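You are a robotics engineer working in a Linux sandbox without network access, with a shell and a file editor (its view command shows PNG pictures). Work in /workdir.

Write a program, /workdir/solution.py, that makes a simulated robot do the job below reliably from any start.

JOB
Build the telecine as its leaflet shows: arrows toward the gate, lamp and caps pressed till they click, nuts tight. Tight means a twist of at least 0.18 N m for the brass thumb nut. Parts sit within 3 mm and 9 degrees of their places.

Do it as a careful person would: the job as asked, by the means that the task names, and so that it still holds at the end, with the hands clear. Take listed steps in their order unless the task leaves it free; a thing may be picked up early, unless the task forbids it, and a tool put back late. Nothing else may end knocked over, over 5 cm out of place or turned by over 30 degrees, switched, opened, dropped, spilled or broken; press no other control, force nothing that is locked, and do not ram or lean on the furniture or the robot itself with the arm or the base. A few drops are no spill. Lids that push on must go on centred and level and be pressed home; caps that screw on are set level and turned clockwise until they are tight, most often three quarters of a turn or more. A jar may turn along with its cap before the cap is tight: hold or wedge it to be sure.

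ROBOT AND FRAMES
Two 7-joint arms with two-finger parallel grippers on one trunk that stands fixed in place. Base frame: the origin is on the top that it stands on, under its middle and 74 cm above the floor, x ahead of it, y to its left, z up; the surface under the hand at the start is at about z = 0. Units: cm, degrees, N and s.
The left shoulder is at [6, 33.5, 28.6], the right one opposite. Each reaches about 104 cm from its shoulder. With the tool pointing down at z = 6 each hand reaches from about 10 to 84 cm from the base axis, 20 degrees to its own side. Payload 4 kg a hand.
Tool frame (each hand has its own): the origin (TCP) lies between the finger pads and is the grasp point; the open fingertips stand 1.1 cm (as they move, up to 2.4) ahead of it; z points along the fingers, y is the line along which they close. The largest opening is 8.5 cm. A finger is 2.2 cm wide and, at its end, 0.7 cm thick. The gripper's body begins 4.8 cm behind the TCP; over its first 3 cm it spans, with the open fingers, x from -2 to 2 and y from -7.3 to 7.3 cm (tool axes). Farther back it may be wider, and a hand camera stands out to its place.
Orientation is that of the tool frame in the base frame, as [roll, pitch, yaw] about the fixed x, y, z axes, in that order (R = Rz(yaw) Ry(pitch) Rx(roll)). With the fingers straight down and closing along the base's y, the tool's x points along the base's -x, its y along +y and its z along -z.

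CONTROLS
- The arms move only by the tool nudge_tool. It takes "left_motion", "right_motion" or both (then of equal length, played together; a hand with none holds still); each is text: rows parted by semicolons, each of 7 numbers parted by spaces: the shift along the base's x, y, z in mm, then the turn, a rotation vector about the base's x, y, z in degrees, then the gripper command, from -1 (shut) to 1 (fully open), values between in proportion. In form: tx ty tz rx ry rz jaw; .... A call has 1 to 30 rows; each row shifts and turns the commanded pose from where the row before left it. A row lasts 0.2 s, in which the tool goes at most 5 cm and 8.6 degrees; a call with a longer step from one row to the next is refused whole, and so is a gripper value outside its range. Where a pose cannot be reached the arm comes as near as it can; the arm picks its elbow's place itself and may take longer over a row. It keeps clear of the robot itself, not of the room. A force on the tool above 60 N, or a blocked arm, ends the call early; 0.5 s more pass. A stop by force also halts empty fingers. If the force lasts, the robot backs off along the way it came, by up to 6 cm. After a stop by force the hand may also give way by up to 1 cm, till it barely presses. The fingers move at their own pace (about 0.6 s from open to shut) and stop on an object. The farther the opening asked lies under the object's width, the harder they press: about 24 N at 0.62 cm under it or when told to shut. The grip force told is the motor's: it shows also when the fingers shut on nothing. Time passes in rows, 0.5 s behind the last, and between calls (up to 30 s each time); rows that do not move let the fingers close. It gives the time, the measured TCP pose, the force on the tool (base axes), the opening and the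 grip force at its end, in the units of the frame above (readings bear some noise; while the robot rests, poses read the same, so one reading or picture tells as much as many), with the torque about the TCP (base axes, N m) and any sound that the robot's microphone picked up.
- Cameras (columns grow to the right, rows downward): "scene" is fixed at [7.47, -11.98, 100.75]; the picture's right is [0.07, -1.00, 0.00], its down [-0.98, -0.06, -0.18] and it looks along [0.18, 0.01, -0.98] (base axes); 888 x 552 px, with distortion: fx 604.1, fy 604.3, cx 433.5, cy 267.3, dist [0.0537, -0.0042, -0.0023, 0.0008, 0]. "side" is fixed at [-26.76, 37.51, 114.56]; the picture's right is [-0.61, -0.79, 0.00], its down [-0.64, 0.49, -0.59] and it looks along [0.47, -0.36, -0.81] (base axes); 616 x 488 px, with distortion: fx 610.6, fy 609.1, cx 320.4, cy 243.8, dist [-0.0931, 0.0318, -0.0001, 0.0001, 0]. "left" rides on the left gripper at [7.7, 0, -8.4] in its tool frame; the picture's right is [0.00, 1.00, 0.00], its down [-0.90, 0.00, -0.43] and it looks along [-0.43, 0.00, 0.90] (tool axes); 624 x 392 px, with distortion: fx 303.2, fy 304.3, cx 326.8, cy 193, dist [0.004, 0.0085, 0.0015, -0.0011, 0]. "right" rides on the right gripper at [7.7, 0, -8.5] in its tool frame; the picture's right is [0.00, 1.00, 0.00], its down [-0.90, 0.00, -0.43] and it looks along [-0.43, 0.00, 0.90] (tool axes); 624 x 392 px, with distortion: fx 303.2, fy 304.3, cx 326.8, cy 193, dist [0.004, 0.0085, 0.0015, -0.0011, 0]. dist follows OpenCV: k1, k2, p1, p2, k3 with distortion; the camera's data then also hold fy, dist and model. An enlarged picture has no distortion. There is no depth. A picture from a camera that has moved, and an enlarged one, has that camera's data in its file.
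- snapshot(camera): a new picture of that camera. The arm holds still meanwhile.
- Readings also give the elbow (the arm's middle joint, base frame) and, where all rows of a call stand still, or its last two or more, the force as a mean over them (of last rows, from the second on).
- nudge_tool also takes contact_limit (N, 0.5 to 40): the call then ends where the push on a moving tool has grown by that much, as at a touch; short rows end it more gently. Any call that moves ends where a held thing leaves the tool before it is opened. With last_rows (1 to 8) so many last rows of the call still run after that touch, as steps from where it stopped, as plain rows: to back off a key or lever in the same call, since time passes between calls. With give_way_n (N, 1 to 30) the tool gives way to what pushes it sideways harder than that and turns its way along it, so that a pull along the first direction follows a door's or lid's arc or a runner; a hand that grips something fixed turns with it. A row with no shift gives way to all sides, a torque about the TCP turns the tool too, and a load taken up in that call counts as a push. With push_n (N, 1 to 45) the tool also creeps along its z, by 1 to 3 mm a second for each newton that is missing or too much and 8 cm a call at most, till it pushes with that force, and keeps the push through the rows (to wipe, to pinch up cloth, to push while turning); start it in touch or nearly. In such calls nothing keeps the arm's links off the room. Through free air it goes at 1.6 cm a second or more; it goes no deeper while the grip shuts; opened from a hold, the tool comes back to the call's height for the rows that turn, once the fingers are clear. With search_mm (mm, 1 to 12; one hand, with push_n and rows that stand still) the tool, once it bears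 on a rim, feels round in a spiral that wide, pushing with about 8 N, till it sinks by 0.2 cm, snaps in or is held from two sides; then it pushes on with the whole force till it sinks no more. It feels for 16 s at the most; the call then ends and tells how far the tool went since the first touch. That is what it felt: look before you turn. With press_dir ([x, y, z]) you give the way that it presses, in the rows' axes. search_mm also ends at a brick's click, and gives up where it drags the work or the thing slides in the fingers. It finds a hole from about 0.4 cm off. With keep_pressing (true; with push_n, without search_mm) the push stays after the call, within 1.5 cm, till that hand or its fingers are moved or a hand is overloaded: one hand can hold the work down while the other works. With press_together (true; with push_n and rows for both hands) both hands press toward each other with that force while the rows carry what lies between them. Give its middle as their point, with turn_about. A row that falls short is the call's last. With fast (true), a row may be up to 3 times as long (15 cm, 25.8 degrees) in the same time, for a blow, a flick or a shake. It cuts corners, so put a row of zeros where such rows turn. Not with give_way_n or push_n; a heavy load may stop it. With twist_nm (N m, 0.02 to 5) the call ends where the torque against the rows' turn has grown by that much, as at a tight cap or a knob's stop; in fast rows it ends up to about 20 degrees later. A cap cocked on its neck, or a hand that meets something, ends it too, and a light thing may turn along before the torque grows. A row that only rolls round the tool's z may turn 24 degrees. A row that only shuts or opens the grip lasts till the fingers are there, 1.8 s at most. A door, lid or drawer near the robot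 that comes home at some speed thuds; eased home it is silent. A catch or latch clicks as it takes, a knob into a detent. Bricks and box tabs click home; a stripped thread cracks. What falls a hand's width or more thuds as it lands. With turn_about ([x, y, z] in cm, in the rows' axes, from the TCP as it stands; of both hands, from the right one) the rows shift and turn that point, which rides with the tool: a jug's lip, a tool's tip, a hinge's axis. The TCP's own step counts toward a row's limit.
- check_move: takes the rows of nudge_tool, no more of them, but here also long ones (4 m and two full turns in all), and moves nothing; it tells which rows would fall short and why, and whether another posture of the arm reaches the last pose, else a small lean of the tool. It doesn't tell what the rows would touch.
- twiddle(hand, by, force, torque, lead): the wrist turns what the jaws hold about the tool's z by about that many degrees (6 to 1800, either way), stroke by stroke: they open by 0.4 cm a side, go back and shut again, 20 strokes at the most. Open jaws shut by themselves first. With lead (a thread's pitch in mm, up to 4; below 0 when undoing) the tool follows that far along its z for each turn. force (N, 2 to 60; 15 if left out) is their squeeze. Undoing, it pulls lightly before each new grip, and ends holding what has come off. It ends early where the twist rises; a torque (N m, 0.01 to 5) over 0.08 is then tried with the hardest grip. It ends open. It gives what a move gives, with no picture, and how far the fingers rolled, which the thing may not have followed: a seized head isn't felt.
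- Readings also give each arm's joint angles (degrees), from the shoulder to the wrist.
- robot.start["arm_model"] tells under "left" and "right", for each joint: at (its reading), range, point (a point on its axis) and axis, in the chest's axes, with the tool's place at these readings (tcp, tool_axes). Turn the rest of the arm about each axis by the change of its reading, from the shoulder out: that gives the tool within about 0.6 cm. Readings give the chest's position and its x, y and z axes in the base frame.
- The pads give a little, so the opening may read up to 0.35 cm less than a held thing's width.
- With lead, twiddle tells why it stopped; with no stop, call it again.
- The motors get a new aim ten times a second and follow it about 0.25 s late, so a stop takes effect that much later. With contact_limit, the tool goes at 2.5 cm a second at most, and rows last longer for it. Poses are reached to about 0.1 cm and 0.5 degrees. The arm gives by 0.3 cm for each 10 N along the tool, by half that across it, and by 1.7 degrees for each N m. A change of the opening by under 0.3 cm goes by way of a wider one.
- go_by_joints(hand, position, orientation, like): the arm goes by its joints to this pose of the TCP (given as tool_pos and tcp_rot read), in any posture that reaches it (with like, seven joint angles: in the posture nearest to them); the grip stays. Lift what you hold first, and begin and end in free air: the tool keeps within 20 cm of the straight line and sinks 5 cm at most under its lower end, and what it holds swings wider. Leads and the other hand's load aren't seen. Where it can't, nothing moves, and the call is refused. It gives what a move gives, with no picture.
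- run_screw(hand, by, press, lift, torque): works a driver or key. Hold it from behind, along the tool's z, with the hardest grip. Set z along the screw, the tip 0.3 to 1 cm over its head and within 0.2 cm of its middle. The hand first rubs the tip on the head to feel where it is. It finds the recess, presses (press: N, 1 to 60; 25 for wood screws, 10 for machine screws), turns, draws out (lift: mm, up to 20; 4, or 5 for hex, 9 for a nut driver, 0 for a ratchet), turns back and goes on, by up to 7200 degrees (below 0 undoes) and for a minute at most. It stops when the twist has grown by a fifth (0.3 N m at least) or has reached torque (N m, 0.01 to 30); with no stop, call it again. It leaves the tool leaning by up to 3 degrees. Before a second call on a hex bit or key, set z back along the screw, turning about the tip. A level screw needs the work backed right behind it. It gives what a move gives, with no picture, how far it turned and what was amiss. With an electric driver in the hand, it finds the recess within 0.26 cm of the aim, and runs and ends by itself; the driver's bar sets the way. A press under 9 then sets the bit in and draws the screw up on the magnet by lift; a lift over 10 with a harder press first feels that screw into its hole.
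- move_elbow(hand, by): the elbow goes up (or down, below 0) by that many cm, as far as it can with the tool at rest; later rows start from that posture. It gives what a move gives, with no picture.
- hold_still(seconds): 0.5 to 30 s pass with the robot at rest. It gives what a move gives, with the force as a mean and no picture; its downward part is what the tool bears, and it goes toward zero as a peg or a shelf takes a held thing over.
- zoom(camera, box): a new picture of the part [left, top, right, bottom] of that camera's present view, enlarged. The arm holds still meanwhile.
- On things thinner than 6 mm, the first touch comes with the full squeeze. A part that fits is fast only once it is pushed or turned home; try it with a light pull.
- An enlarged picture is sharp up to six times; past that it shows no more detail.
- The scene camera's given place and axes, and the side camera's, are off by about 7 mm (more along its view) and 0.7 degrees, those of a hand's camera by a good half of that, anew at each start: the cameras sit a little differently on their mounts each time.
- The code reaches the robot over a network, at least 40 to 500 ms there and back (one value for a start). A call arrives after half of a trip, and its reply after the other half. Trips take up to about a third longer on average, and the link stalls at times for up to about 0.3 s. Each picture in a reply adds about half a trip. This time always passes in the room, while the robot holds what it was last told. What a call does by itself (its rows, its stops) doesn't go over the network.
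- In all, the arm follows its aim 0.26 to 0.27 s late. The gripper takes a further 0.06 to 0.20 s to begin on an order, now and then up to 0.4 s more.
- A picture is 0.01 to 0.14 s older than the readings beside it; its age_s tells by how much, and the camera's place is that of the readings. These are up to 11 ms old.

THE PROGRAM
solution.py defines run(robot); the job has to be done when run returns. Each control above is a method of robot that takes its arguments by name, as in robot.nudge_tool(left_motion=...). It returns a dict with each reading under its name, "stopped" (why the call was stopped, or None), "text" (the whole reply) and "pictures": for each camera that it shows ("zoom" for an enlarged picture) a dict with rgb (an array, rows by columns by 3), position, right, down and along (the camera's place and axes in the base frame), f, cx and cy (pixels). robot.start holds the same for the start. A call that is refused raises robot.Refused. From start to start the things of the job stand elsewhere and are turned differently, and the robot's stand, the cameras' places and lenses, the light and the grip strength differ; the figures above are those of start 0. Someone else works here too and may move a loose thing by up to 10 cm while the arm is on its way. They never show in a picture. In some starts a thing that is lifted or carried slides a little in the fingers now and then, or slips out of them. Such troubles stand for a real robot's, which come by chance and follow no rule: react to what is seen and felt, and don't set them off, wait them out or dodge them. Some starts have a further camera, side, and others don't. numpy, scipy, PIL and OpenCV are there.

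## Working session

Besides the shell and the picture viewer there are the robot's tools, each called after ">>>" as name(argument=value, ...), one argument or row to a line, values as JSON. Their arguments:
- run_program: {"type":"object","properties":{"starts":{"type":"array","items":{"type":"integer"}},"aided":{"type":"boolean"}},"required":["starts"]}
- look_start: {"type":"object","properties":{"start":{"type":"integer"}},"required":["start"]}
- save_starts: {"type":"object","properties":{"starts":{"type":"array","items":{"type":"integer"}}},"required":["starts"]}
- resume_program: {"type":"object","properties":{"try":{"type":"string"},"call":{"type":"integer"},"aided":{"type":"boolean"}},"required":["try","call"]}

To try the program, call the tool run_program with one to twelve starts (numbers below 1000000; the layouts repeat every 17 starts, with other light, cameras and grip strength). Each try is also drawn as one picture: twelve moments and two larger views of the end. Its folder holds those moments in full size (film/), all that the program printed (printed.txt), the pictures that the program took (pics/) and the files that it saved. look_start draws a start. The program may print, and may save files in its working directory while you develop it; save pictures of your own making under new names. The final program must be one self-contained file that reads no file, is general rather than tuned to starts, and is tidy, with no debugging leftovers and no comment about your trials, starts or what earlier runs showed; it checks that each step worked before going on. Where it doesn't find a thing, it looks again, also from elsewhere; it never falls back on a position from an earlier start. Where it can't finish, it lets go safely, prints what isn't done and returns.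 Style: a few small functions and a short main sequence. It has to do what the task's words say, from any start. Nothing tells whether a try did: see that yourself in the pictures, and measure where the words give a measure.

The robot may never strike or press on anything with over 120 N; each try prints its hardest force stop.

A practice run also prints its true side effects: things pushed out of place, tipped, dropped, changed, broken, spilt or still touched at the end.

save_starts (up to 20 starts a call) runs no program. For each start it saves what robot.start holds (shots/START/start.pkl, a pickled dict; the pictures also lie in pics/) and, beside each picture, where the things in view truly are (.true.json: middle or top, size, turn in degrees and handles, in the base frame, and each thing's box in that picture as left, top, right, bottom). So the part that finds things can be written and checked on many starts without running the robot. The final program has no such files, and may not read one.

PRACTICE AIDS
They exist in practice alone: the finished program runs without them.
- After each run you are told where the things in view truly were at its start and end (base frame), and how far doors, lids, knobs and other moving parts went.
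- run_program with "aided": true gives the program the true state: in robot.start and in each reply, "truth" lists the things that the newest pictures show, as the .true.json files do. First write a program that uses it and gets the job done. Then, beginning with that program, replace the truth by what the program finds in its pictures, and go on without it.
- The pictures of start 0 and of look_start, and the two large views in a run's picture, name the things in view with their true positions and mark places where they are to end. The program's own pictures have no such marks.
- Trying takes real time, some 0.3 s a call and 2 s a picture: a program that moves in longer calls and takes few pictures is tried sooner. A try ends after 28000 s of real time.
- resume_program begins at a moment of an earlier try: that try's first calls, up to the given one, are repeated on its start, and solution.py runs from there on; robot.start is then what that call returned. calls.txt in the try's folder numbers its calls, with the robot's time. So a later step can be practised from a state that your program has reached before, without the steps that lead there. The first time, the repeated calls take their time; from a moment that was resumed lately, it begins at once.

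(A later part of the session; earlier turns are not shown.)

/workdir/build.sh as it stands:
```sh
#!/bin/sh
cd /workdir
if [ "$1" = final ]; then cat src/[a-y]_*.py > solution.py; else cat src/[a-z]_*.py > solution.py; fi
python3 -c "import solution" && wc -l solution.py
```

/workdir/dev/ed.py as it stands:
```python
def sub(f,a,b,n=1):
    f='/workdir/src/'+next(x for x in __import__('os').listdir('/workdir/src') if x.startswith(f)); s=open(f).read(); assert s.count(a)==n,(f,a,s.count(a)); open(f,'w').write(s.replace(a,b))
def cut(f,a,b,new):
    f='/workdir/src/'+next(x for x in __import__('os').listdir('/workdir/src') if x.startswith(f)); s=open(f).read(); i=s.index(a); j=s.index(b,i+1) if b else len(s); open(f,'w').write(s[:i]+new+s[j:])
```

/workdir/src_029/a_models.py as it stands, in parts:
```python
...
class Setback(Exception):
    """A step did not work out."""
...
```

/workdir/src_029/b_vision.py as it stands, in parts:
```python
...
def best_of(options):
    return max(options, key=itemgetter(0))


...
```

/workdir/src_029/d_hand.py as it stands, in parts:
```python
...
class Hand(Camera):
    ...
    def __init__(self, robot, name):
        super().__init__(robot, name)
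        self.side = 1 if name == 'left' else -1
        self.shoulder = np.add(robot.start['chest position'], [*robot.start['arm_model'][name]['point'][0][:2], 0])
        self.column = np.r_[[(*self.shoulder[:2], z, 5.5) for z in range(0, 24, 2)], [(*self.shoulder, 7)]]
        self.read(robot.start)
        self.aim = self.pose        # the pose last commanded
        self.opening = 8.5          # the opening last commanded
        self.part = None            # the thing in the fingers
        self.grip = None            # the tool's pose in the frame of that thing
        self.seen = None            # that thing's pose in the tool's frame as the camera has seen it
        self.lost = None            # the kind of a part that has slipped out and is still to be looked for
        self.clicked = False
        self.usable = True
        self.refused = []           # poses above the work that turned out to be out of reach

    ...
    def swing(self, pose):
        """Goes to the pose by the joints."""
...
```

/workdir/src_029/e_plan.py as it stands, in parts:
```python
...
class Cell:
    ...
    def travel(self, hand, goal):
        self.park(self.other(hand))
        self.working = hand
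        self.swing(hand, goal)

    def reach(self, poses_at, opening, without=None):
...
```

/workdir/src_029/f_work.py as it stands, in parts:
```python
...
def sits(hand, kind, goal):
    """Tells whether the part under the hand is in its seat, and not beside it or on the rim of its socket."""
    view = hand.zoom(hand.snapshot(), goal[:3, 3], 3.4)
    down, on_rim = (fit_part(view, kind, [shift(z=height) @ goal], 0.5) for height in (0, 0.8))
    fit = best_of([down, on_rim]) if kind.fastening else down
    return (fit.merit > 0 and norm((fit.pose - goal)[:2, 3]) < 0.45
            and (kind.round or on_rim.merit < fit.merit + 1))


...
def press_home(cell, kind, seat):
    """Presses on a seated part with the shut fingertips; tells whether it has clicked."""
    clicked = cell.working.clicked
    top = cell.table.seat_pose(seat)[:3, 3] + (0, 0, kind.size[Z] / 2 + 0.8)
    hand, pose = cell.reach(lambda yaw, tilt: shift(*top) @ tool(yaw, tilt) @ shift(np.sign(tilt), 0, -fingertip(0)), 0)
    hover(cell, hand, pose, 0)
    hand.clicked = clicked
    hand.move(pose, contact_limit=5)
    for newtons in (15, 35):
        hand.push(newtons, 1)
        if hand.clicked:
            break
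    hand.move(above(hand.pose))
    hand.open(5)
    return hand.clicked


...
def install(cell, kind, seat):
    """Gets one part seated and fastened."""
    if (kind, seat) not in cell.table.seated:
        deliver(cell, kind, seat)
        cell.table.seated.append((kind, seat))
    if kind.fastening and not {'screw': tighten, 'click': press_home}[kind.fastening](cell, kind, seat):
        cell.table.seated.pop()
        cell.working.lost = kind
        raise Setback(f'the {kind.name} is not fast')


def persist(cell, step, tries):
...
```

```bash
cd /workdir && cat > dev/tmp.py <<'EOF'
from ed import *
sub('f','''    fit = best_of([down, on_rim]) if kind.fastening else down
    return (fit.merit > 0 and norm((fit.pose - goal)[:2, 3]) < 0.45
            and (kind.round or on_rim.merit < fit.merit + 1))
''','''    fit = best_of([down, on_rim]) if kind.fastening == 'screw' else down
    return (fit.merit > 0 and norm((fit.pose - goal)[:2, 3]) < 0.45
            and (kind.round or kind.fastening or on_rim.merit < down.merit + 1))
''')
sub('e','''        self.working = hand
        self.swing(hand, goal)
''','''        hand.clicked, self.working = self.working.clicked, hand
        self.swing(hand, goal)
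''')
sub('f','''    clicked = cell.working.clicked
''','')
sub('f','''    hand.clicked = clicked
''','')
sub('f','''        raise Setback(f'the {kind.name} is not fast')
''','''        raise Setback(f'the {kind.name} is not fast')
    cell.working.clicked = False
''')
sub('d','''        self.clicked = False
        self.usable''','''        self.clicked = False        # whether the part that is being fitted has been heard to latch
        self.usable''')
EOF
python3 dev/tmp.py; cat dev/mont.py | head -30; ls runs/029_start221/pics | grep png | tr '\n' ' ' | sed 's/.png//g' | cut -c1-3500
```

```text
import sys, cv2, numpy as np
def mont(ims, cols, scale=1):
    ims=[cv2.imread(i) if isinstance(i,str) else i for i in ims]
    h=max(i.shape[0] for i in ims); w=max(i.shape[1] for i in ims)
    rows=(len(ims)+cols-1)//cols
    out=np.zeros((rows*h,cols*w,3),np.uint8)
    for k,i in enumerate(ims):
        if i.ndim==2: i=cv2.cvtColor(i,cv2.COLOR_GRAY2BGR)
        out[k//cols*h:k//cols*h+i.shape[0],k%cols*w:k%cols*w+i.shape[1]]=i
    if scale!=1: out=cv2.resize(out,None,fx=scale,fy=scale,interpolation=cv2.INTER_AREA if scale<1 else cv2.INTER_CUBIC)
    return out
if __name__=='__main__':
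    cv2.imwrite(sys.argv[1],mont(sys.argv[4:],int(sys.argv[2]),float(sys.argv[3])))
000_left 000_right 000_scene 000_side 005_scene 006_zoom 009_right 011_right 014_right 016_right 019_right 022_scene 023_zoom 024_scene 025_scene 032_right 033_zoom 038_right 039_zoom 043_right 044_zoom 049_right 050_right 051_zoom 053_right 054_zoom 074_right 075_zoom 076_scene 080_right 081_zoom 086_right 087_zoom 091_right 092_zoom 096_right 097_right 099_zoom 101_right 102_zoom 121_right 122_zoom 123_scene 127_right 128_zoom 133_right 134_zoom 137_right 138_zoom 143_right 144_right 145_zoom 147_right 148_zoom 156_right 157_zoom 199_scene 203_right 204_zoom 208_right 209_zoom 213_right 214_zoom 218_right 219_right 220_zoom 222_right 223_zoom 230_right 231_zoom 283_scene 288_right 289_zoom 293_right 294_zoom 297_right 298_zoom 302_right 303_right 304_zoom 306_right 307_zoom 319_right 320_zoom 321_scene 325_right 326_zoom 331_right 332_zoom 335_right 336_zoom 341_right 342_right 343_zoom 345_right 346_zoom 357_right 358_zoom 359_scene 363_right 364_zoom 368_right 369_zoom 373_scene 377_right 378_zoom 382_right 383_zoom 386_right 387_zoom 391_right 392_right 393_zoom 395_right 396_zoom 416_right 417_zoom 425_scene 428_right 429_zoom 433_right 434_zoom 437_right 438_zoom 442_right 443_right 444_zoom 446_right 447_zoom 456_right 457_zoom 458_scene 462_right 463_zoom 468_left 470_left 472_left 474_left 476_left 480_left 482_zoom 485_left 486_zoom 490_left 491_left 492_zoom 494_left 495_zoom 504_left 505_zoom 506_scene 510_left 511_zoom 515_left 516_zoom 519_left 520_zoom 524_left 525_left 526_zoom 528_left 529_zoom 546_left 547_zoom 551_left 552_scene 555_left 556_scene 561_left 562_zoom 563_scene 566_left 567_zoom 568_left 569_zoom 577_scene 580_left 581_zoom 585_left 586_zoom 589_left 590_zoom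 594_left 595_left 596_zoom 598_left 599_zoom 608_left 609_zoom 619_scene 622_right 623_zoom 627_right 628_zoom 631_right 632_zoom 636_right 637_right 638_zoom 640_right 641_zoom 650_right 651_zoom 652_scene 656_right 657_zoom 664_left 665_zoom 668_left 669_zoom 673_left 674_left 675_zoom 677_left 678_zoom 695_left 696_zoom 
```

```bash
cd /workdir && P=runs/029_start221/pics; python3 dev/mont.py view/m.png 3 0.6 $P/359_scene.png $P/368_right.png $P/373_scene.png $P/377_right.png $P/547_zoom.png $P/696_zoom.png
```

```text
(no output)
```

View /workdir/view/m.png

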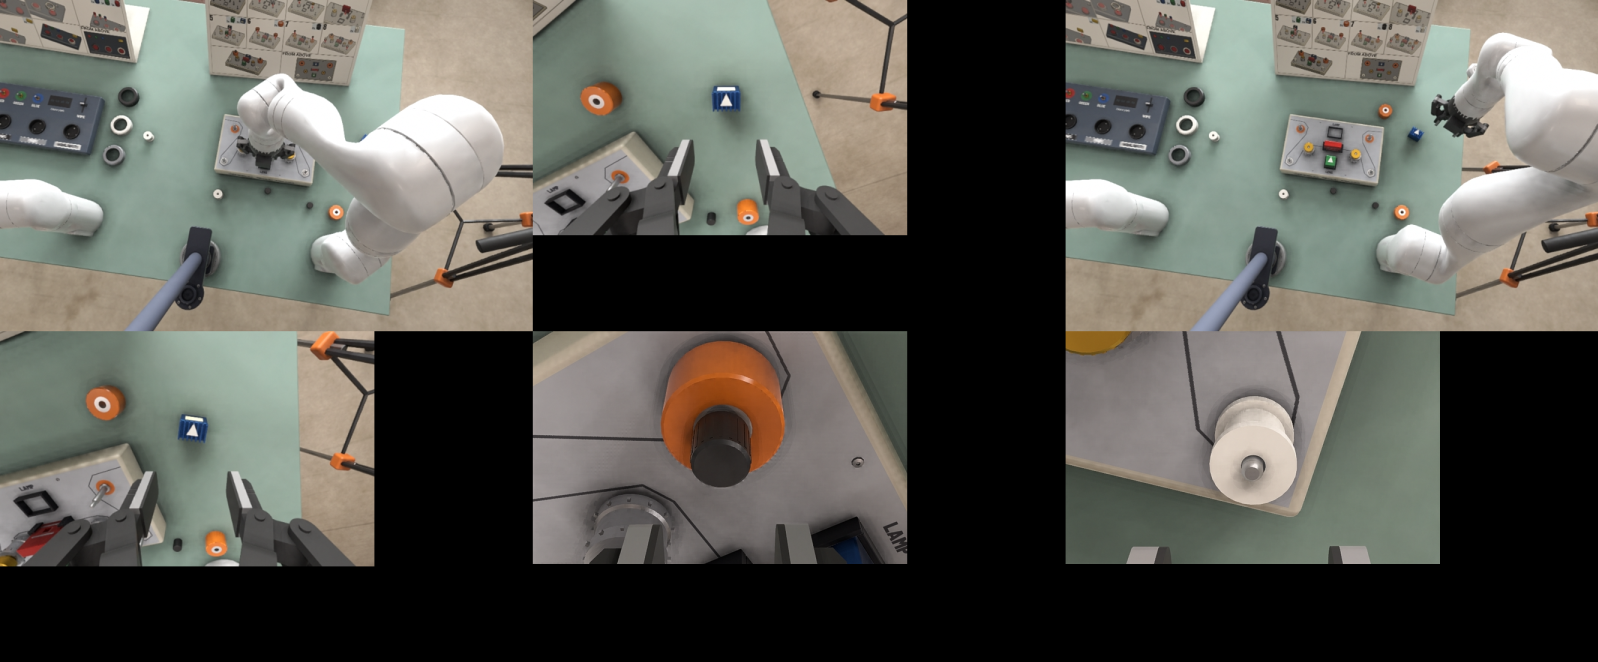

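```bash
cd /workdir && ./build.sh final && awk 'length>120' solution.py; diff /tmp/sol_029.py solution.py; rm -rf src_030; cp -r src src_030
```

```text
1478 solution.py
710c710
<         self.clicked = False
---
>         self.clicked = False        # whether the part that is being fitted has been heard to latch
1027c1027
<         self.working = hand
---
>         hand.clicked, self.working = self.working.clicked, hand
1268c1268
<     fit = best_of([down, on_rim]) if kind.fastening else down
---
>     fit = best_of([down, on_rim]) if kind.fastening == 'screw' else down
1270c1270
<             and (kind.round or on_rim.merit < fit.merit + 1))
---
>             and (kind.round or kind.fastening or on_rim.merit < down.merit + 1))
1395d1394
<     clicked = cell.working.clicked
1399d1397
<     hand.clicked = clicked
1457a1456
>     cell.working.clicked = False
```

>>> run_program(
  starts=[233,234,235,236,237,238,239,240,241,242,243,244],
)

```text
start 233: the program ran to its end; ended at 1093 s after 565 calls; force stops 0; side effects: none; picture: runs/030_start233/film.png
truly, at the start (base frame, cm): telecine base middle [19.2, -55.5, 4.1], turned -21.0 degrees; white guide roller middle [38.2, -36.3, 1.2], turned 88.0 degrees; orange cleaning roller middle [21.8, -86.2, 1.2], turned -138.0 degrees; steel sprocket middle [29.8, -29.3, 1.2], turned -33.0 degrees; white guide roller middle [21.3, -33.5, 1.2], turned 11.0 degrees; orange cleaning roller middle [43.0, -82.7, 1.2], turned -12.0 degrees; steel sprocket middle [41.3, -43.5, 1.2], turned -118.0 degrees; red film gate middle [31.4, -38.6, 2.0], turned 105.0 degrees; green lens block middle [42.1, -54.1, 1.6], turned -176.0 degrees; black roller cap middle [36.9, -82.8, 0.8], turned -113.0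 degrees; brass thumb nut middle [27.2, -34.6, 0.7], turned 9.0 degrees; black roller cap middle [44.8, -72.7, 0.8], turned -139.0 degrees; brass thumb nut middle [38.8, -28.0, 0.7], turned 121.0 degrees; blue lamp block middle [29.2, -89.8, 1.6], turned 109.0 degrees; grading console leaflet middle [62.9, 1.0, 13.3], turned -90.0 degrees; grading console case middle [31.5, 1.0, 2.3], turned -90.0 degrees
truly, at the end (base frame, cm): telecine base middle [19.3, -55.5, 4.1], turned -21.0 degrees; white guide roller middle [27.8, -64.5, 5.7], turned 38.0 degrees; orange cleaning roller middle [11.7, -48.2, 5.7], turned -35.0 degrees; steel sprocket middle [24.5, -59.4, 5.7], turned -110.0 degrees; white guide roller middle [6.9, -56.6, 5.7], turned -78.0 degrees; orange cleaning roller middle [29.8, -55.0, 5.7], turned 1.0 degrees; steel sprocket middle [12.7, -54.9, 5.7], turned -111.0 degrees; red film gate middle [19.2, -55.5, 6.2], turned 159.0 degrees; green lens block middle [17.7, -59.7, 5.8], turned -20.0 degrees; black roller cap middle [29.8, -55.0, 7.8], turned -100.0 degrees; brass thumb nut middle [12.7, -55.0, 7.6], turned -72.0 degrees; black roller cap middle [11.7, -48.2, 7.8], turned -66.0 degrees; brass thumb nut middle [24.5, -59.4, 7.6], turned 44.0 degrees; blue lamp block middle [20.8, -51.4, 5.8], turned -20.0 degrees
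Setback: the left hand cannot look at the deck.
The telecine is built.

start 234: the program ran to its end; ended at 1278 s after 768 calls; force stops 0; side effects: none; picture: runs/030_start234/film.png
truly, at the start (base frame, cm): telecine base middle [31.5, -3.0, 4.1], turned -90.0 degrees; white guide roller middle [29.3, 28.9, 1.2], turned -12.0 degrees; orange cleaning roller middle [11.8, 1.8, 1.2], turned -159.0 degrees; steel sprocket middle [19.5, 16.2, 1.2], turned -178.0 degrees; white guide roller middle [19.1, 22.9, 1.2], turned 91.0 degrees; orange cleaning roller middle [46.1, 3.8, 1.2], turned -2.0 degrees; steel sprocket middle [44.3, 18.2, 1.2], turned -178.0 degrees; red film gate middle [43.3, -7.8, 2.0], turned 96.0 degrees; green lens block middle [46.0, -19.1, 1.6], turned 12.0 degrees; black roller cap middle [34.3, -31.0, 0.8], turned 103.0 degrees; brass thumb nut middle [19.1, 6.5, 0.7], turned -175.0 degrees; black roller cap middle [41.8, -23.7, 0.8], turned -31.0 degrees; brass thumb nut middle [35.9, 15.1, 0.7], turned -129.0 degrees; blue lamp block middle [18.3, -11.7, 1.6], turned -83.0 degrees; black trackball ring middle [42.0, 39.5, 0.9], turned 90.0 degrees; telecine leaflet middle [64.5, 3.4, 13.3], turned -92.0 degrees
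truly, at the end (base frame, cm): telecine base middle [31.5, -3.0, 4.1], turned -90.0 degrees; white guide roller middle [26.1, -14.2, 5.7], turned -78.0 degrees; orange cleaning roller middle [35.7, -12.6, 5.7], turned 171.0 degrees; steel sprocket middle [29.6, 3.3, 5.7], turned -180.0 degrees; white guide roller middle [26.1, 8.2, 5.7], turned -31.0 degrees; orange cleaning roller middle [35.7, 6.7, 5.7], turned 15.0 degrees; steel sprocket middle [29.7, -9.3, 5.7], turned 180.0 degrees; red film gate middle [31.5, -3.0, 6.2], turned 90.0 degrees; green lens block middle [27.1, -2.9, 5.8], turned -90.0 degrees; black roller cap middle [35.7, -12.7, 7.9], turned 136.0 degrees; brass thumb nut middle [29.7, -9.3, 7.6], turned 157.0 degrees; black roller cap middle [35.7, 6.7, 7.8], turned 19.0 degrees; brass thumb nut middle [29.7, 3.3, 7.6], turned -164.0 degrees; blue lamp block middle [35.9, -3.0, 5.8], turned -90.0 degrees; tripod pan bar middle [23.1, -71.1, 37.6], turned to 0.0 degrees (shut -30.0, open 30.0); white trackball ring middle [33.0, 39.5, 0.9], turned 90.0 degrees
truly, parts that move: tripod pan bar turns from -30 (shut) to 30 (open) degrees: 0 at the start, 0 to 0 on the way, 0 at the end
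Setback: the green lens block has slipped out.
Setback: the green lens block has slipped out.
Setback: the orange cleaning roller has shifted in the fingers.
Setback: the white guide roller has slipped out.
The telecine is built.

start 235: the program ran to its end; ended at 1537 s after 648 calls; force stops 0; side effects: none; picture: runs/030_start235/film.png
truly, at the start (base frame, cm): telecine base middle [25.5, -6.4, 4.1], turned -92.0 degrees; white guide roller middle [10.5, -11.4, 1.2], turned 154.0 degrees; orange cleaning roller middle [37.0, -38.6, 1.2], turned 120.0 degrees; steel sprocket middle [41.1, 5.0, 1.2], turned 157.0 degrees; white guide roller middle [42.9, -3.9, 1.2], turned 93.0 degrees; orange cleaning roller middle [17.0, -34.4, 1.2], turned 173.0 degrees; steel sprocket middle [10.5, 19.0, 1.2], turned -3.0 degrees; red film gate middle [16.8, 15.3, 2.0], turned 36.0 degrees; green lens block middle [39.4, -13.9, 1.6], turned 171.0 degrees; black roller cap middle [29.1, -28.3, 0.8], turned -40.0 degrees; brass thumb nut middle [38.8, 11.7, 0.7], turned 17.0 degrees; black roller cap middle [5.2, -22.4, 0.8], turned 58.0 degrees; brass thumb nut middle [29.3, 26.2, 0.7], turned -124.0 degrees; blue lamp block middle [24.7, -32.9, 1.6], turned -19.0 degrees; telecine leaflet middle [58.7, -9.4, 13.3], turned -90.0 degrees; black trackball ring middle [37.0, 34.5, 0.9], turned 90.0 degrees
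truly, at the end (base frame, cm): telecine base middle [25.5, -6.4, 4.1], turned -92.0 degrees; white guide roller middle [20.5, 4.9, 5.7], turned -174.0 degrees; orange cleaning roller middle [30.0, 3.1, 5.7], turned 177.0 degrees; steel sprocket middle [23.9, 0.0, 5.7], turned 178.0 degrees; white guide roller middle [19.8, -17.5, 5.7], turned 65.0 degrees; orange cleaning roller middle [29.5, -16.2, 5.7], turned -169.0 degrees; steel sprocket middle [23.6, -12.7, 5.7], turned -2.0 degrees; red film gate middle [25.6, -6.5, 6.2], turned 88.0 degrees; green lens block middle [21.2, -6.3, 5.8], turned -92.0 degrees; black roller cap middle [29.5, -16.2, 7.8], turned -14.0 degrees; brass thumb nut middle [23.9, -0.1, 7.6], turned -2.0 degrees; black roller cap middle [30.0, 3.1, 7.9], turned 46.0 degrees; brass thumb nut middle [23.6, -12.7, 7.6], turned 166.0 degrees; blue lamp block middle [29.9, -6.6, 5.8], turned -91.0 degrees; tripod pan bar middle [18.1, -76.2, 37.6], turned to 0.0 degrees (shut -30.0, open 30.0); grading console leaflet middle [57.9, 56.0, 13.3], turned -90.0 degrees
truly, parts that move: tripod pan bar turns from -30 (shut) to 30 (open) degrees: 0 at the start, 0 to 0 on the way, 0 at the end
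The telecine is built.

start 236: the program ran to its end; ended at 1081 s after 589 calls; force stops 0; side effects: none; picture: runs/030_start236/film.png
truly, at the start (base frame, cm): telecine base middle [29.1, -6.1, 4.1], turned 87.0 degrees; white guide roller middle [30.8, 14.3, 1.2], turned -67.0 degrees; orange cleaning roller middle [16.0, -22.1, 1.2], turned 166.0 degrees; steel sprocket middle [44.5, 9.1, 1.2], turned 120.0 degrees; white guide roller middle [45.0, -1.2, 1.2], turned 17.0 degrees; orange cleaning roller middle [13.5, -14.8, 1.2], turned 111.0 degrees; steel sprocket middle [49.8, 23.3, 1.2], turned -7.0 degrees; red film gate middle [12.2, 7.2, 2.0], turned -136.0 degrees; green lens block middle [19.4, -30.2, 1.6], turned 158.0 degrees; black roller cap middle [41.2, -43.5, 0.8], turned 107.0 degrees; brass thumb nut middle [36.1, 14.2, 0.7], turned 50.0 degrees; black roller cap middle [43.0, -15.6, 0.8], turned -86.0 degrees; brass thumb nut middle [7.1, -6.4, 0.7], turned -166.0 degrees; blue lamp block middle [33.7, -36.9, 1.6], turned -156.0 degrees; telecine leaflet middle [61.0, -7.8, 13.3], turned -96.0 degrees; black trackball ring middle [42.0, 29.5, 0.9], turned 90.0 degrees
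truly, at the end (base frame, cm): telecine base middle [29.1, -6.1, 4.1], turned 87.0 degrees; white guide roller middle [33.9, -17.5, 5.7], turned -96.0 degrees; orange cleaning roller middle [25.4, 3.8, 5.7], turned -176.0 degrees; steel sprocket middle [30.5, -12.4, 5.7], turned 87.0 degrees; white guide roller middle [35.1, 4.8, 5.7], turned 20.0 degrees; orange cleaning roller middle [24.3, -15.5, 5.7], turned 129.0 degrees; steel sprocket middle [31.2, 0.1, 5.7], turned -90.0 degrees; red film gate middle [29.0, -6.1, 6.2], turned -93.0 degrees; green lens block middle [33.5, -6.4, 5.8], turned 87.0 degrees; black roller cap middle [25.4, 3.8, 7.8], turned 177.0 degrees; brass thumb nut middle [31.2, 0.1, 7.6], turned 9.0 degrees; black roller cap middle [24.4, -15.5, 7.8], turned -83.0 degrees; brass thumb nut middle [30.5, -12.5, 7.6], turned -162.0 degrees; blue lamp block middle [24.7, -5.8, 5.8], turned 87.0 degrees; tripod pan bar middle [23.1, -81.1, 37.6], turned to 0.0 degrees (shut -30.0, open 30.0); grading console case middle [31.5, 51.0, 2.3], turned -90.0 degrees
truly, parts that move: tripod pan bar turns from -30 (shut) to 30 (open) degrees: 0 at the start, 0 to 0 on the way, 0 at the end
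Setback: the steel sprocket has slipped out.
Setback: the fingers missed the steel sprocket.
The telecine is built.

start 237: the program ran to its end; ended at 1342 s after 572 calls; force stops 0; side effects: none; picture: runs/030_start237/film.png
truly, at the start (base frame, cm): telecine base middle [31.5, -3.0, 4.1], turned -90.0 degrees; white guide roller middle [44.9, 11.0, 1.2], turned 48.0 degrees; orange cleaning roller middle [44.5, -17.5, 1.2], turned 46.0 degrees; steel sprocket middle [11.5, -2.2, 1.2], turned -77.0 degrees; white guide roller middle [17.1, 17.1, 1.2], turned -11.0 degrees; orange cleaning roller middle [18.8, -14.9, 1.2], turned -178.0 degrees; steel sprocket middle [18.0, -5.1, 1.2], turned -124.0 degrees; red film gate middle [47.0, -8.8, 2.0], turned 15.0 degrees; green lens block middle [39.7, -29.3, 1.6], turned -165.0 degrees; black roller cap middle [31.5, -30.1, 0.8], turned -80.0 degrees; brass thumb nut middle [42.6, 26.2, 0.7], turned 34.0 degrees; black roller cap middle [39.3, -23.9, 0.8], turned 154.0 degrees; brass thumb nut middle [26.3, 14.2, 0.7], turned 69.0 degrees; blue lamp block middle [20.7, -20.7, 1.6], turned 142.0 degrees; telecine leaflet middle [63.4, -8.8, 13.3], turned -96.0 degrees; black trackball ring middle [42.0, 39.5, 0.9], turned 90.0 degrees
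truly, at the end (base frame, cm): telecine base middle [31.5, -3.0, 4.1], turned -90.0 degrees; white guide roller middle [26.1, 8.2, 5.7], turned 17.0 degrees; orange cleaning roller middle [35.7, 6.8, 5.7], turned 78.0 degrees; steel sprocket middle [29.7, 3.3, 5.7], turned 90.0 degrees; white guide roller middle [26.1, -14.2, 5.7], turned -51.0 degrees; orange cleaning roller middle [35.7, -12.7, 5.7], turned -156.0 degrees; steel sprocket middle [29.7, -9.3, 5.7], turned -180.0 degrees; red film gate middle [31.5, -3.0, 6.2], turned 90.0 degrees; green lens block middle [27.1, -3.0, 5.8], turned -90.0 degrees; black roller cap middle [35.7, -12.7, 7.8], turned -50.0 degrees; brass thumb nut middle [29.7, -9.3, 7.6], turned -38.0 degrees; black roller cap middle [35.7, 6.7, 7.8], turned -164.0 degrees; brass thumb nut middle [29.7, 3.3, 7.6], turned 38.0 degrees; blue lamp block middle [35.9, -3.0, 5.8], turned -90.0 degrees; tripod pan bar middle [23.1, -71.1, 37.6], turned to 0.0 degrees (shut -30.0, open 30.0); white trackball ring middle [33.0, 39.5, 0.9], turned 90.0 degrees
truly, parts that move: tripod pan bar turns from -30 (shut) to 30 (open) degrees: 0 at the start, 0 to 0 on the way, 0 at the end
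Setback: the steel sprocket has slipped out.
The telecine is built.

start 238: the program ran to its end; ended at 1150 s after 594 calls; force stops 0; side effects: none; picture: runs/030_start238/film.png
truly, at the start (base frame, cm): telecine base middle [31.5, -13.0, 4.1], turned -90.0 degrees; white guide roller middle [30.8, 21.0, 1.2], turned -135.0 degrees; orange cleaning roller middle [45.6, -26.5, 1.2], turned -94.0 degrees; steel sprocket middle [46.9, 2.3, 1.2], turned -160.0 degrees; white guide roller middle [17.2, -1.4, 1.2], turned 52.0 degrees; orange cleaning roller middle [17.0, -33.9, 1.2], turned 113.0 degrees; steel sprocket middle [24.9, 8.4, 1.2], turned -80.0 degrees; red film gate middle [31.0, 8.7, 2.0], turned 158.0 degrees; green lens block middle [49.0, -19.1, 1.6], turned 53.0 degrees; black roller cap middle [20.3, -14.8, 0.8], turned 121.0 degrees; brass thumb nut middle [40.7, 5.9, 0.7], turned -91.0 degrees; black roller cap middle [18.0, -26.8, 0.8], turned 2.0 degrees; brass thumb nut middle [49.4, 8.0, 0.7], turned -132.0 degrees; blue lamp block middle [38.2, -40.8, 1.6], turned 63.0 degrees; telecine leaflet middle [63.7, -12.9, 13.3], turned -87.0 degrees; black trackball ring middle [42.0, 29.5, 0.9], turned 90.0 degrees
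truly, at the end (base frame, cm): telecine base middle [31.5, -13.0, 4.1], turned -90.0 degrees; white guide roller middle [26.1, -24.2, 5.7], turned 174.0 degrees; orange cleaning roller middle [35.7, -22.7, 5.7], turned -90.0 degrees; steel sprocket middle [29.7, -6.7, 5.7], turned 180.0 degrees; white guide roller middle [26.1, -1.8, 5.7], turned 41.0 degrees; orange cleaning roller middle [35.7, -3.3, 5.7], turned 149.0 degrees; steel sprocket middle [29.7, -19.3, 5.7], turned -90.0 degrees; red film gate middle [31.5, -13.0, 6.2], turned 90.0 degrees; green lens block middle [27.1, -13.0, 5.8], turned -90.0 degrees; black roller cap middle [35.7, -3.3, 7.8], turned 150.0 degrees; brass thumb nut middle [29.7, -6.7, 7.6], turned -113.0 degrees; black roller cap middle [35.7, -22.7, 7.8], turned 19.0 degrees; brass thumb nut middle [29.7, -19.3, 7.6], turned -171.0 degrees; blue lamp block middle [35.9, -13.0, 5.8], turned -90.0 degrees; tripod pan bar middle [23.1, -81.1, 37.6], turned to 0.0 degrees (shut -30.0, open 30.0); tripod pan base middle [25.0, -85.0, 32.0], turned to 0.0 degrees (shut -90.0, open 90.0)
truly, parts that move: tripod pan bar turns from -30 (shut) to 30 (open) degrees: 0 at the start, 0 to 0 on the way, 0 at the end; tripod pan base turns from -90 (shut) to 90 (open) degrees: 0 at the start, 0 to 0 on the way, 0 at the end
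Setback: the fingers missed the white guide roller.
The telecine is built.

start 239: the program ran to its end; ended at 1067 s after 552 calls; force stops 0; side effects: none; picture: runs/030_start239/film.png
truly, at the start (base frame, cm): telecine base middle [30.5, -9.0, 4.1], turned -4.0 degrees; white guide roller middle [2.2, 13.3, 1.2], turned 91.0 degrees; orange cleaning roller middle [38.8, -30.5, 1.2], turned 118.0 degrees; steel sprocket middle [41.4, 24.0, 1.2], turned -121.0 degrees; white guide roller middle [51.7, 28.0, 1.2], turned -140.0 degrees; orange cleaning roller middle [28.1, 10.8, 1.2], turned -50.0 degrees; steel sprocket middle [23.7, 3.7, 1.2], turned 162.0 degrees; red film gate middle [41.4, 17.0, 2.0], turned -68.0 degrees; green lens block middle [42.8, -23.7, 1.6], turned 167.0 degrees; black roller cap middle [22.0, -37.2, 0.8], turned -83.0 degrees; brass thumb nut middle [17.8, 4.5, 0.7], turned 137.0 degrees; black roller cap middle [2.6, -12.7, 0.8], turned -147.0 degrees; brass thumb nut middle [37.4, 4.7, 0.7], turned -132.0 degrees; blue lamp block middle [30.4, -23.2, 1.6], turned 138.0 degrees; telecine leaflet middle [62.4, 2.0, 13.3], turned -96.0 degrees; black trackball ring middle [42.0, 39.5, 0.9], turned 90.0 degrees
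truly, at the end (base frame, cm): telecine base middle [30.5, -9.0, 4.1], turned -4.0 degrees; white guide roller middle [18.9, -13.6, 5.7], turned 73.0 degrees; orange cleaning roller middle [40.4, -5.4, 5.7], turned 175.0 degrees; steel sprocket middle [36.6, -11.2, 5.7], turned 178.0 degrees; white guide roller middle [41.3, -15.1, 5.7], turned -167.0 degrees; orange cleaning roller middle [21.0, -4.1, 5.7], turned -38.0 degrees; steel sprocket middle [24.1, -10.3, 5.7], turned 86.0 degrees; red film gate middle [30.4, -8.9, 6.2], turned -4.0 degrees; green lens block middle [30.2, -13.4, 5.8], turned -4.0 degrees; black roller cap middle [21.1, -4.1, 7.8], turned -49.0 degrees; brass thumb nut middle [36.6, -11.2, 7.6], turned 123.0 degrees; black roller cap middle [40.4, -5.4, 7.9], turned -44.0 degrees; brass thumb nut middle [24.1, -10.4, 7.6], turned 168.0 degrees; blue lamp block middle [30.8, -4.6, 5.8], turned -4.0 degrees; tripod pan bar middle [23.1, -71.1, 37.6], turned to 0.0 degrees (shut -30.0, open 30.0); white trackball ring middle [33.0, 39.5, 0.9], turned 90.0 degrees
truly, parts that move: tripod pan bar turns from -30 (shut) to 30 (open) degrees: 0 at the start, 0 to 0 on the way, 0 at the end
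The telecine is built.

start 240: the program ran to its end; ended at 1217 s after 604 calls; force stops 0; side effects: none; picture: runs/030_start240/film.png
truly, at the start (base frame, cm): telecine base middle [31.0, -17.5, 4.1], turned -90.0 degrees; white guide roller middle [34.2, 22.0, 1.2], turned -76.0 degrees; orange cleaning roller middle [18.7, -39.3, 1.2], turned 176.0 degrees; steel sprocket middle [37.6, 0.3, 1.2], turned 116.0 degrees; white guide roller middle [31.7, 6.4, 1.2], turned -77.0 degrees; orange cleaning roller middle [37.4, -41.3, 1.2], turned -170.0 degrees; steel sprocket middle [15.4, 0.8, 1.2], turned -122.0 degrees; red film gate middle [29.3, 15.4, 2.0], turned -41.0 degrees; green lens block middle [42.8, -39.7, 1.6], turned -107.0 degrees; black roller cap middle [16.5, -24.3, 0.8], turned -38.0 degrees; brass thumb nut middle [13.3, -8.8, 0.7], turned -110.0 degrees; black roller cap middle [17.4, -15.4, 0.8], turned 11.0 degrees; brass thumb nut middle [39.4, 11.8, 0.7], turned -66.0 degrees; blue lamp block middle [18.2, -30.4, 1.6], turned -87.0 degrees; telecine leaflet middle [61.0, -17.3, 13.3], turned -81.0 degrees; black trackball ring middle [42.0, 29.5, 0.9], turned 90.0 degrees
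truly, at the end (base frame, cm): telecine base middle [31.0, -17.5, 4.1], turned -90.0 degrees; white guide roller middle [25.5, -28.7, 5.7], turned -121.0 degrees; orange cleaning roller middle [35.1, -27.3, 5.7], turned -108.0 degrees; steel sprocket middle [29.2, -23.8, 5.7], turned 91.0 degrees; white guide roller middle [25.7, -6.3, 5.7], turned -71.0 degrees; orange cleaning roller middle [35.2, -7.8, 5.7], turned -119.0 degrees; steel sprocket middle [29.3, -11.3, 5.7], turned 180.0 degrees; red film gate middle [31.0, -17.5, 6.2], turned -90.0 degrees; green lens block middle [26.6, -17.5, 5.8], turned -90.0 degrees; black roller cap middle [35.2, -27.3, 7.8], turned -20.0 degrees; brass thumb nut middle [29.2, -11.2, 7.6], turned -162.0 degrees; black roller cap middle [35.3, -7.8, 7.9], turned 34.0 degrees; brass thumb nut middle [29.2, -23.8, 7.6], turned -102.0 degrees; blue lamp block middle [35.4, -17.6, 5.8], turned -90.0 degrees; tripod pan bar middle [23.1, -81.1, 37.6], turned to 0.0 degrees (shut -30.0, open 30.0); tripod pan base middle [25.0, -85.0, 32.0], turned to 0.0 degrees (shut -90.0, open 90.0)
truly, parts that move: tripod pan bar turns from -30 (shut) to 30 (open) degrees: 0 at the start, 0 to 0 on the way, 0 at the end; tripod pan base turns from -90 (shut) to 90 (open) degrees: 0 at the start, 0 to 0 on the way, 0 at the end
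The telecine is built.

start 241: the program ran to its end; ended at 1275 s after 590 calls; force stops 0; side effects: none; picture: runs/030_start241/film.png
truly, at the start (base frame, cm): telecine base middle [36.1, -16.6, 4.1], turned 89.0 degrees; white guide roller middle [24.6, 19.6, 1.2], turned -130.0 degrees; orange cleaning roller middle [24.5, -43.8, 1.2], turned 43.0 degrees; steel sprocket middle [20.4, 6.4, 1.2], turned 15.0 degrees; white guide roller middle [14.3, 15.6, 1.2], turned -48.0 degrees; orange cleaning roller middle [17.5, -21.1, 1.2], turned -5.0 degrees; steel sprocket middle [19.0, 1.0, 1.2], turned -100.0 degrees; red film gate middle [48.2, -2.7, 2.0], turned 108.0 degrees; green lens block middle [18.8, -46.7, 1.6], turned -5.0 degrees; black roller cap middle [35.3, -33.2, 0.8], turned 8.0 degrees; brass thumb nut middle [11.9, -9.6, 0.7], turned 52.0 degrees; black roller cap middle [20.8, -29.0, 0.8], turned 45.0 degrees; brass thumb nut middle [48.2, 10.8, 0.7], turned -137.0 degrees; blue lamp block middle [5.9, -43.5, 1.6], turned -174.0 degrees; telecine leaflet middle [62.9, -13.6, 13.3], turned -91.0 degrees; white trackball ring middle [33.0, 29.5, 0.9], turned 90.0 degrees
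truly, at the end (base frame, cm): telecine base middle [36.1, -16.6, 4.1], turned 89.0 degrees; white guide roller middle [41.8, -5.5, 5.7], turned -170.0 degrees; orange cleaning roller middle [32.1, -6.8, 5.7], turned 107.0 degrees; steel sprocket middle [38.1, -10.3, 5.7], turned -1.0 degrees; white guide roller middle [41.3, -27.9, 5.7], turned -124.0 degrees; orange cleaning roller middle [31.7, -26.2, 5.7], turned -1.0 degrees; steel sprocket middle [37.8, -22.9, 5.7], turned 179.0 degrees; red film gate middle [36.1, -16.6, 6.2], turned 89.0 degrees; green lens block middle [40.5, -16.7, 5.8], turned 88.0 degrees; black roller cap middle [32.2, -6.8, 7.8], turned 44.0 degrees; brass thumb nut middle [37.8, -22.9, 7.6], turned -11.0 degrees; black roller cap middle [31.7, -26.2, 7.8], turned 50.0 degrees; brass thumb nut middle [38.1, -10.3, 7.6], turned -168.0 degrees; blue lamp block middle [31.7, -16.5, 5.8], turned 89.0 degrees; tripod pan bar middle [23.1, -81.1, 37.6], turned to 0.0 degrees (shut -30.0, open 30.0); grading console case middle [31.5, 51.0, 2.3], turned -90.0 degrees
truly, parts that move: tripod pan bar turns from -30 (shut) to 30 (open) degrees: 0 at the start, 0 to 0 on the way, 0 at the end
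The telecine is built.

start 242: the program ran to its end; ended at 1430 s after 725 calls; force stops 0; side effects: none; picture: runs/030_start242/film.png
truly, at the start (base frame, cm): telecine base middle [31.7, -21.8, 4.1], turned -86.0 degrees; white guide roller middle [15.0, -29.5, 1.2], turned 28.0 degrees; orange cleaning roller middle [8.6, -48.3, 1.2], turned 26.0 degrees; steel sprocket middle [45.3, -41.3, 1.2], turned -4.0 degrees; white guide roller middle [42.7, -2.3, 1.2], turned 10.0 degrees; orange cleaning roller middle [47.9, -54.2, 1.2], turned 82.0 degrees; steel sprocket middle [10.2, -0.8, 1.2], turned 90.0 degrees; red film gate middle [17.6, 3.2, 2.0], turned 127.0 degrees; green lens block middle [17.4, -37.8, 1.6], turned 117.0 degrees; black roller cap middle [48.1, -23.3, 0.8], turned -80.0 degrees; brass thumb nut middle [31.2, 2.2, 0.7], turned -35.0 degrees; black roller cap middle [12.2, -23.5, 0.8], turned -137.0 degrees; brass thumb nut middle [50.9, 6.0, 0.7], turned -167.0 degrees; blue lamp block middle [22.0, -49.1, 1.6], turned -6.0 degrees; telecine leaflet middle [63.1, -23.4, 13.3], turned -89.0 degrees; black trackball ring middle [42.0, 19.5, 0.9], turned 90.0 degrees
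truly, at the end (base frame, cm): telecine base middle [31.7, -21.8, 4.1], turned -86.0 degrees; white guide roller middle [27.1, -33.4, 5.7], turned 12.0 degrees; orange cleaning roller middle [36.6, -31.2, 5.7], turned 111.0 degrees; steel sprocket middle [30.4, -28.2, 5.7], turned 97.0 degrees; white guide roller middle [25.5, -11.1, 5.7], turned 30.0 degrees; orange cleaning roller middle [35.1, -11.8, 5.7], turned 144.0 degrees; steel sprocket middle [29.4, -15.7, 5.7], turned 94.0 degrees; red film gate middle [31.7, -21.8, 6.2], turned 94.0 degrees; green lens block middle [27.3, -22.1, 5.8], turned -86.0 degrees; black roller cap middle [36.6, -31.2, 7.8], turned -30.0 degrees; brass thumb nut middle [29.4, -15.6, 7.6], turned -77.0 degrees; black roller cap middle [35.2, -11.8, 7.9], turned -115.0 degrees; brass thumb nut middle [30.4, -28.2, 7.6], turned 156.0 degrees; blue lamp block middle [36.1, -21.5, 5.8], turned -86.0 degrees; grading console case middle [31.5, 41.0, 2.3], turned -90.0 degrees
Setback: the steel sprocket has slipped out.
Setback: the white guide roller has slipped out.
The telecine is built.

start 243: the program ran to its end; ended at 1141 s after 589 calls; force stops 0; side effects: none; picture: runs/030_start243/film.png
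truly, at the start (base frame, cm): telecine base middle [37.3, -38.8, 4.1], turned 178.0 degrees; white guide roller middle [14.4, -27.8, 1.2], turned 25.0 degrees; orange cleaning roller middle [8.5, -42.6, 1.2], turned -168.0 degrees; steel sprocket middle [22.8, -20.0, 1.2], turned -157.0 degrees; white guide roller middle [28.7, -24.8, 1.2], turned 42.0 degrees; orange cleaning roller middle [9.3, -56.0, 1.2], turned 142.0 degrees; steel sprocket middle [12.4, -21.4, 1.2], turned -83.0 degrees; red film gate middle [40.9, 0.1, 2.0], turned -41.0 degrees; green lens block middle [29.5, -59.9, 1.6], turned -79.0 degrees; black roller cap middle [24.4, -65.3, 0.8], turned 160.0 degrees; brass thumb nut middle [42.7, -24.2, 0.7], turned 10.0 degrees; black roller cap middle [14.0, -41.9, 0.8], turned 68.0 degrees; brass thumb nut middle [48.7, -24.5, 0.7], turned -36.0 degrees; blue lamp block middle [47.3, -54.4, 1.6], turned 110.0 degrees; tripod pan bar middle [23.1, -101.1, 37.6], turned to 0.0 degrees (shut -30.0, open 30.0); tripod pan base middle [25.0, -105.0, 32.0], turned to 0.0 degrees (shut -90.0, open 90.0)
truly, at the end (base frame, cm): telecine base middle [37.3, -38.8, 4.1], turned 178.0 degrees; white guide roller middle [26.2, -33.1, 5.7], turned -18.0 degrees; orange cleaning roller middle [27.4, -42.7, 5.7], turned -131.0 degrees; steel sprocket middle [31.0, -36.9, 5.7], turned 178.0 degrees; white guide roller middle [48.7, -33.8, 5.7], turned -110.0 degrees; orange cleaning roller middle [46.9, -43.3, 5.7], turned 94.0 degrees; steel sprocket middle [43.6, -37.2, 5.7], turned -92.0 degrees; red film gate middle [37.2, -38.8, 6.2], turned -2.0 degrees; green lens block middle [37.4, -34.4, 5.8], turned 178.0 degrees; black roller cap middle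 [27.4, -42.7, 7.8], turned 164.0 degrees; brass thumb nut middle [43.6, -37.2, 7.6], turned -6.0 degrees; black roller cap middle [46.8, -43.3, 7.8], turned 18.0 degrees; brass thumb nut middle [31.0, -36.8, 7.6], turned -34.0 degrees; blue lamp block middle [37.1, -43.2, 5.8], turned 178.0 degrees; trackball middle [31.5, 52.0, 2.5], turned -90.0 degrees; trackball middle [24.5, 52.0, 2.5], turned -90.0 degrees
truly, parts that move: tripod pan bar turns from -30 (shut) to 30 (open) degrees: 0 at the start, 0 to 0 on the way, 0 at the end; tripod pan base turns from -90 (shut) to 90 (open) degrees: 0 at the start, 0 to 0 on the way, 0 at the end
Setback: the fingers missed the orange cleaning roller.
The telecine is built.

start 244: the program ran to its end; ended at 1303 s after 658 calls; force stops 0; side effects: none; picture: runs/030_start244/film.png
truly, at the start (base frame, cm): telecine base middle [20.2, 1.9, 4.1], turned -92.0 degrees; white guide roller middle [34.0, -3.2, 1.2], turned -174.0 degrees; orange cleaning roller middle [8.4, -23.0, 1.2], turned 56.0 degrees; steel sprocket middle [29.5, 26.5, 1.2], turned -81.0 degrees; white guide roller middle [33.8, 8.6, 1.2], turned -108.0 degrees; orange cleaning roller middle [15.7, -35.0, 1.2], turned 32.0 degrees; steel sprocket middle [25.9, -16.3, 1.2], turned 124.0 degrees; red film gate middle [22.4, 20.2, 2.0], turned -117.0 degrees; green lens block middle [16.0, -18.4, 1.6], turned 18.0 degrees; black roller cap middle [24.2, -22.3, 0.8], turned -4.0 degrees; brass thumb nut middle [5.5, 12.3, 0.7], turned 158.0 degrees; black roller cap middle [27.5, -28.4, 0.8], turned 122.0 degrees; brass thumb nut middle [34.6, 14.3, 0.7], turned 168.0 degrees; blue lamp block middle [38.2, -15.3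, 1.6], turned 157.0 degrees; telecine leaflet middle [55.7, 8.3, 13.3], turned -90.0 degrees; black trackball ring middle [32.0, 39.5, 0.9], turned 90.0 degrees
truly, at the end (base frame, cm): telecine base middle [20.2, 1.9, 4.1], turned -92.0 degrees; white guide roller middle [14.3, -9.1, 5.7], turned -156.0 degrees; orange cleaning roller middle [24.7, 11.4, 5.7], turned 7.0 degrees; steel sprocket middle [18.6, 8.3, 5.7], turned -92.0 degrees; white guide roller middle [15.2, 13.3, 5.7], turned -80.0 degrees; orange cleaning roller middle [23.9, -8.0, 5.7], turned -118.0 degrees; steel sprocket middle [18.1, -4.4, 5.7], turned 177.0 degrees; red film gate middle [20.2, 1.9, 6.2], turned -92.0 degrees; green lens block middle [15.7, 2.0, 5.8], turned -92.0 degrees; black roller cap middle [23.9, -8.0, 7.8], turned 0.0 degrees; brass thumb nut middle [18.1, -4.3, 7.6], turned -54.0 degrees; black roller cap middle [24.8, 11.4, 7.8], turned 173.0 degrees; brass thumb nut middle [18.6, 8.3, 7.6], turned 174.0 degrees; blue lamp block middle [24.6, 1.7, 5.8], turned -92.0 degrees; tripod pan bar middle [13.1, -71.2, 37.6], turned to 0.0 degrees (shut -30.0, open 30.0); grading console leaflet middle [52.8, 61.0, 13.3], turned -90.0 degrees
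truly, parts that move: tripod pan bar turns from -30 (shut) to 30 (open) degrees: 0 at the start, 0 to 0 on the way, 0 at the end
Setback: the brass thumb nut has slipped out.
The telecine is built.
```

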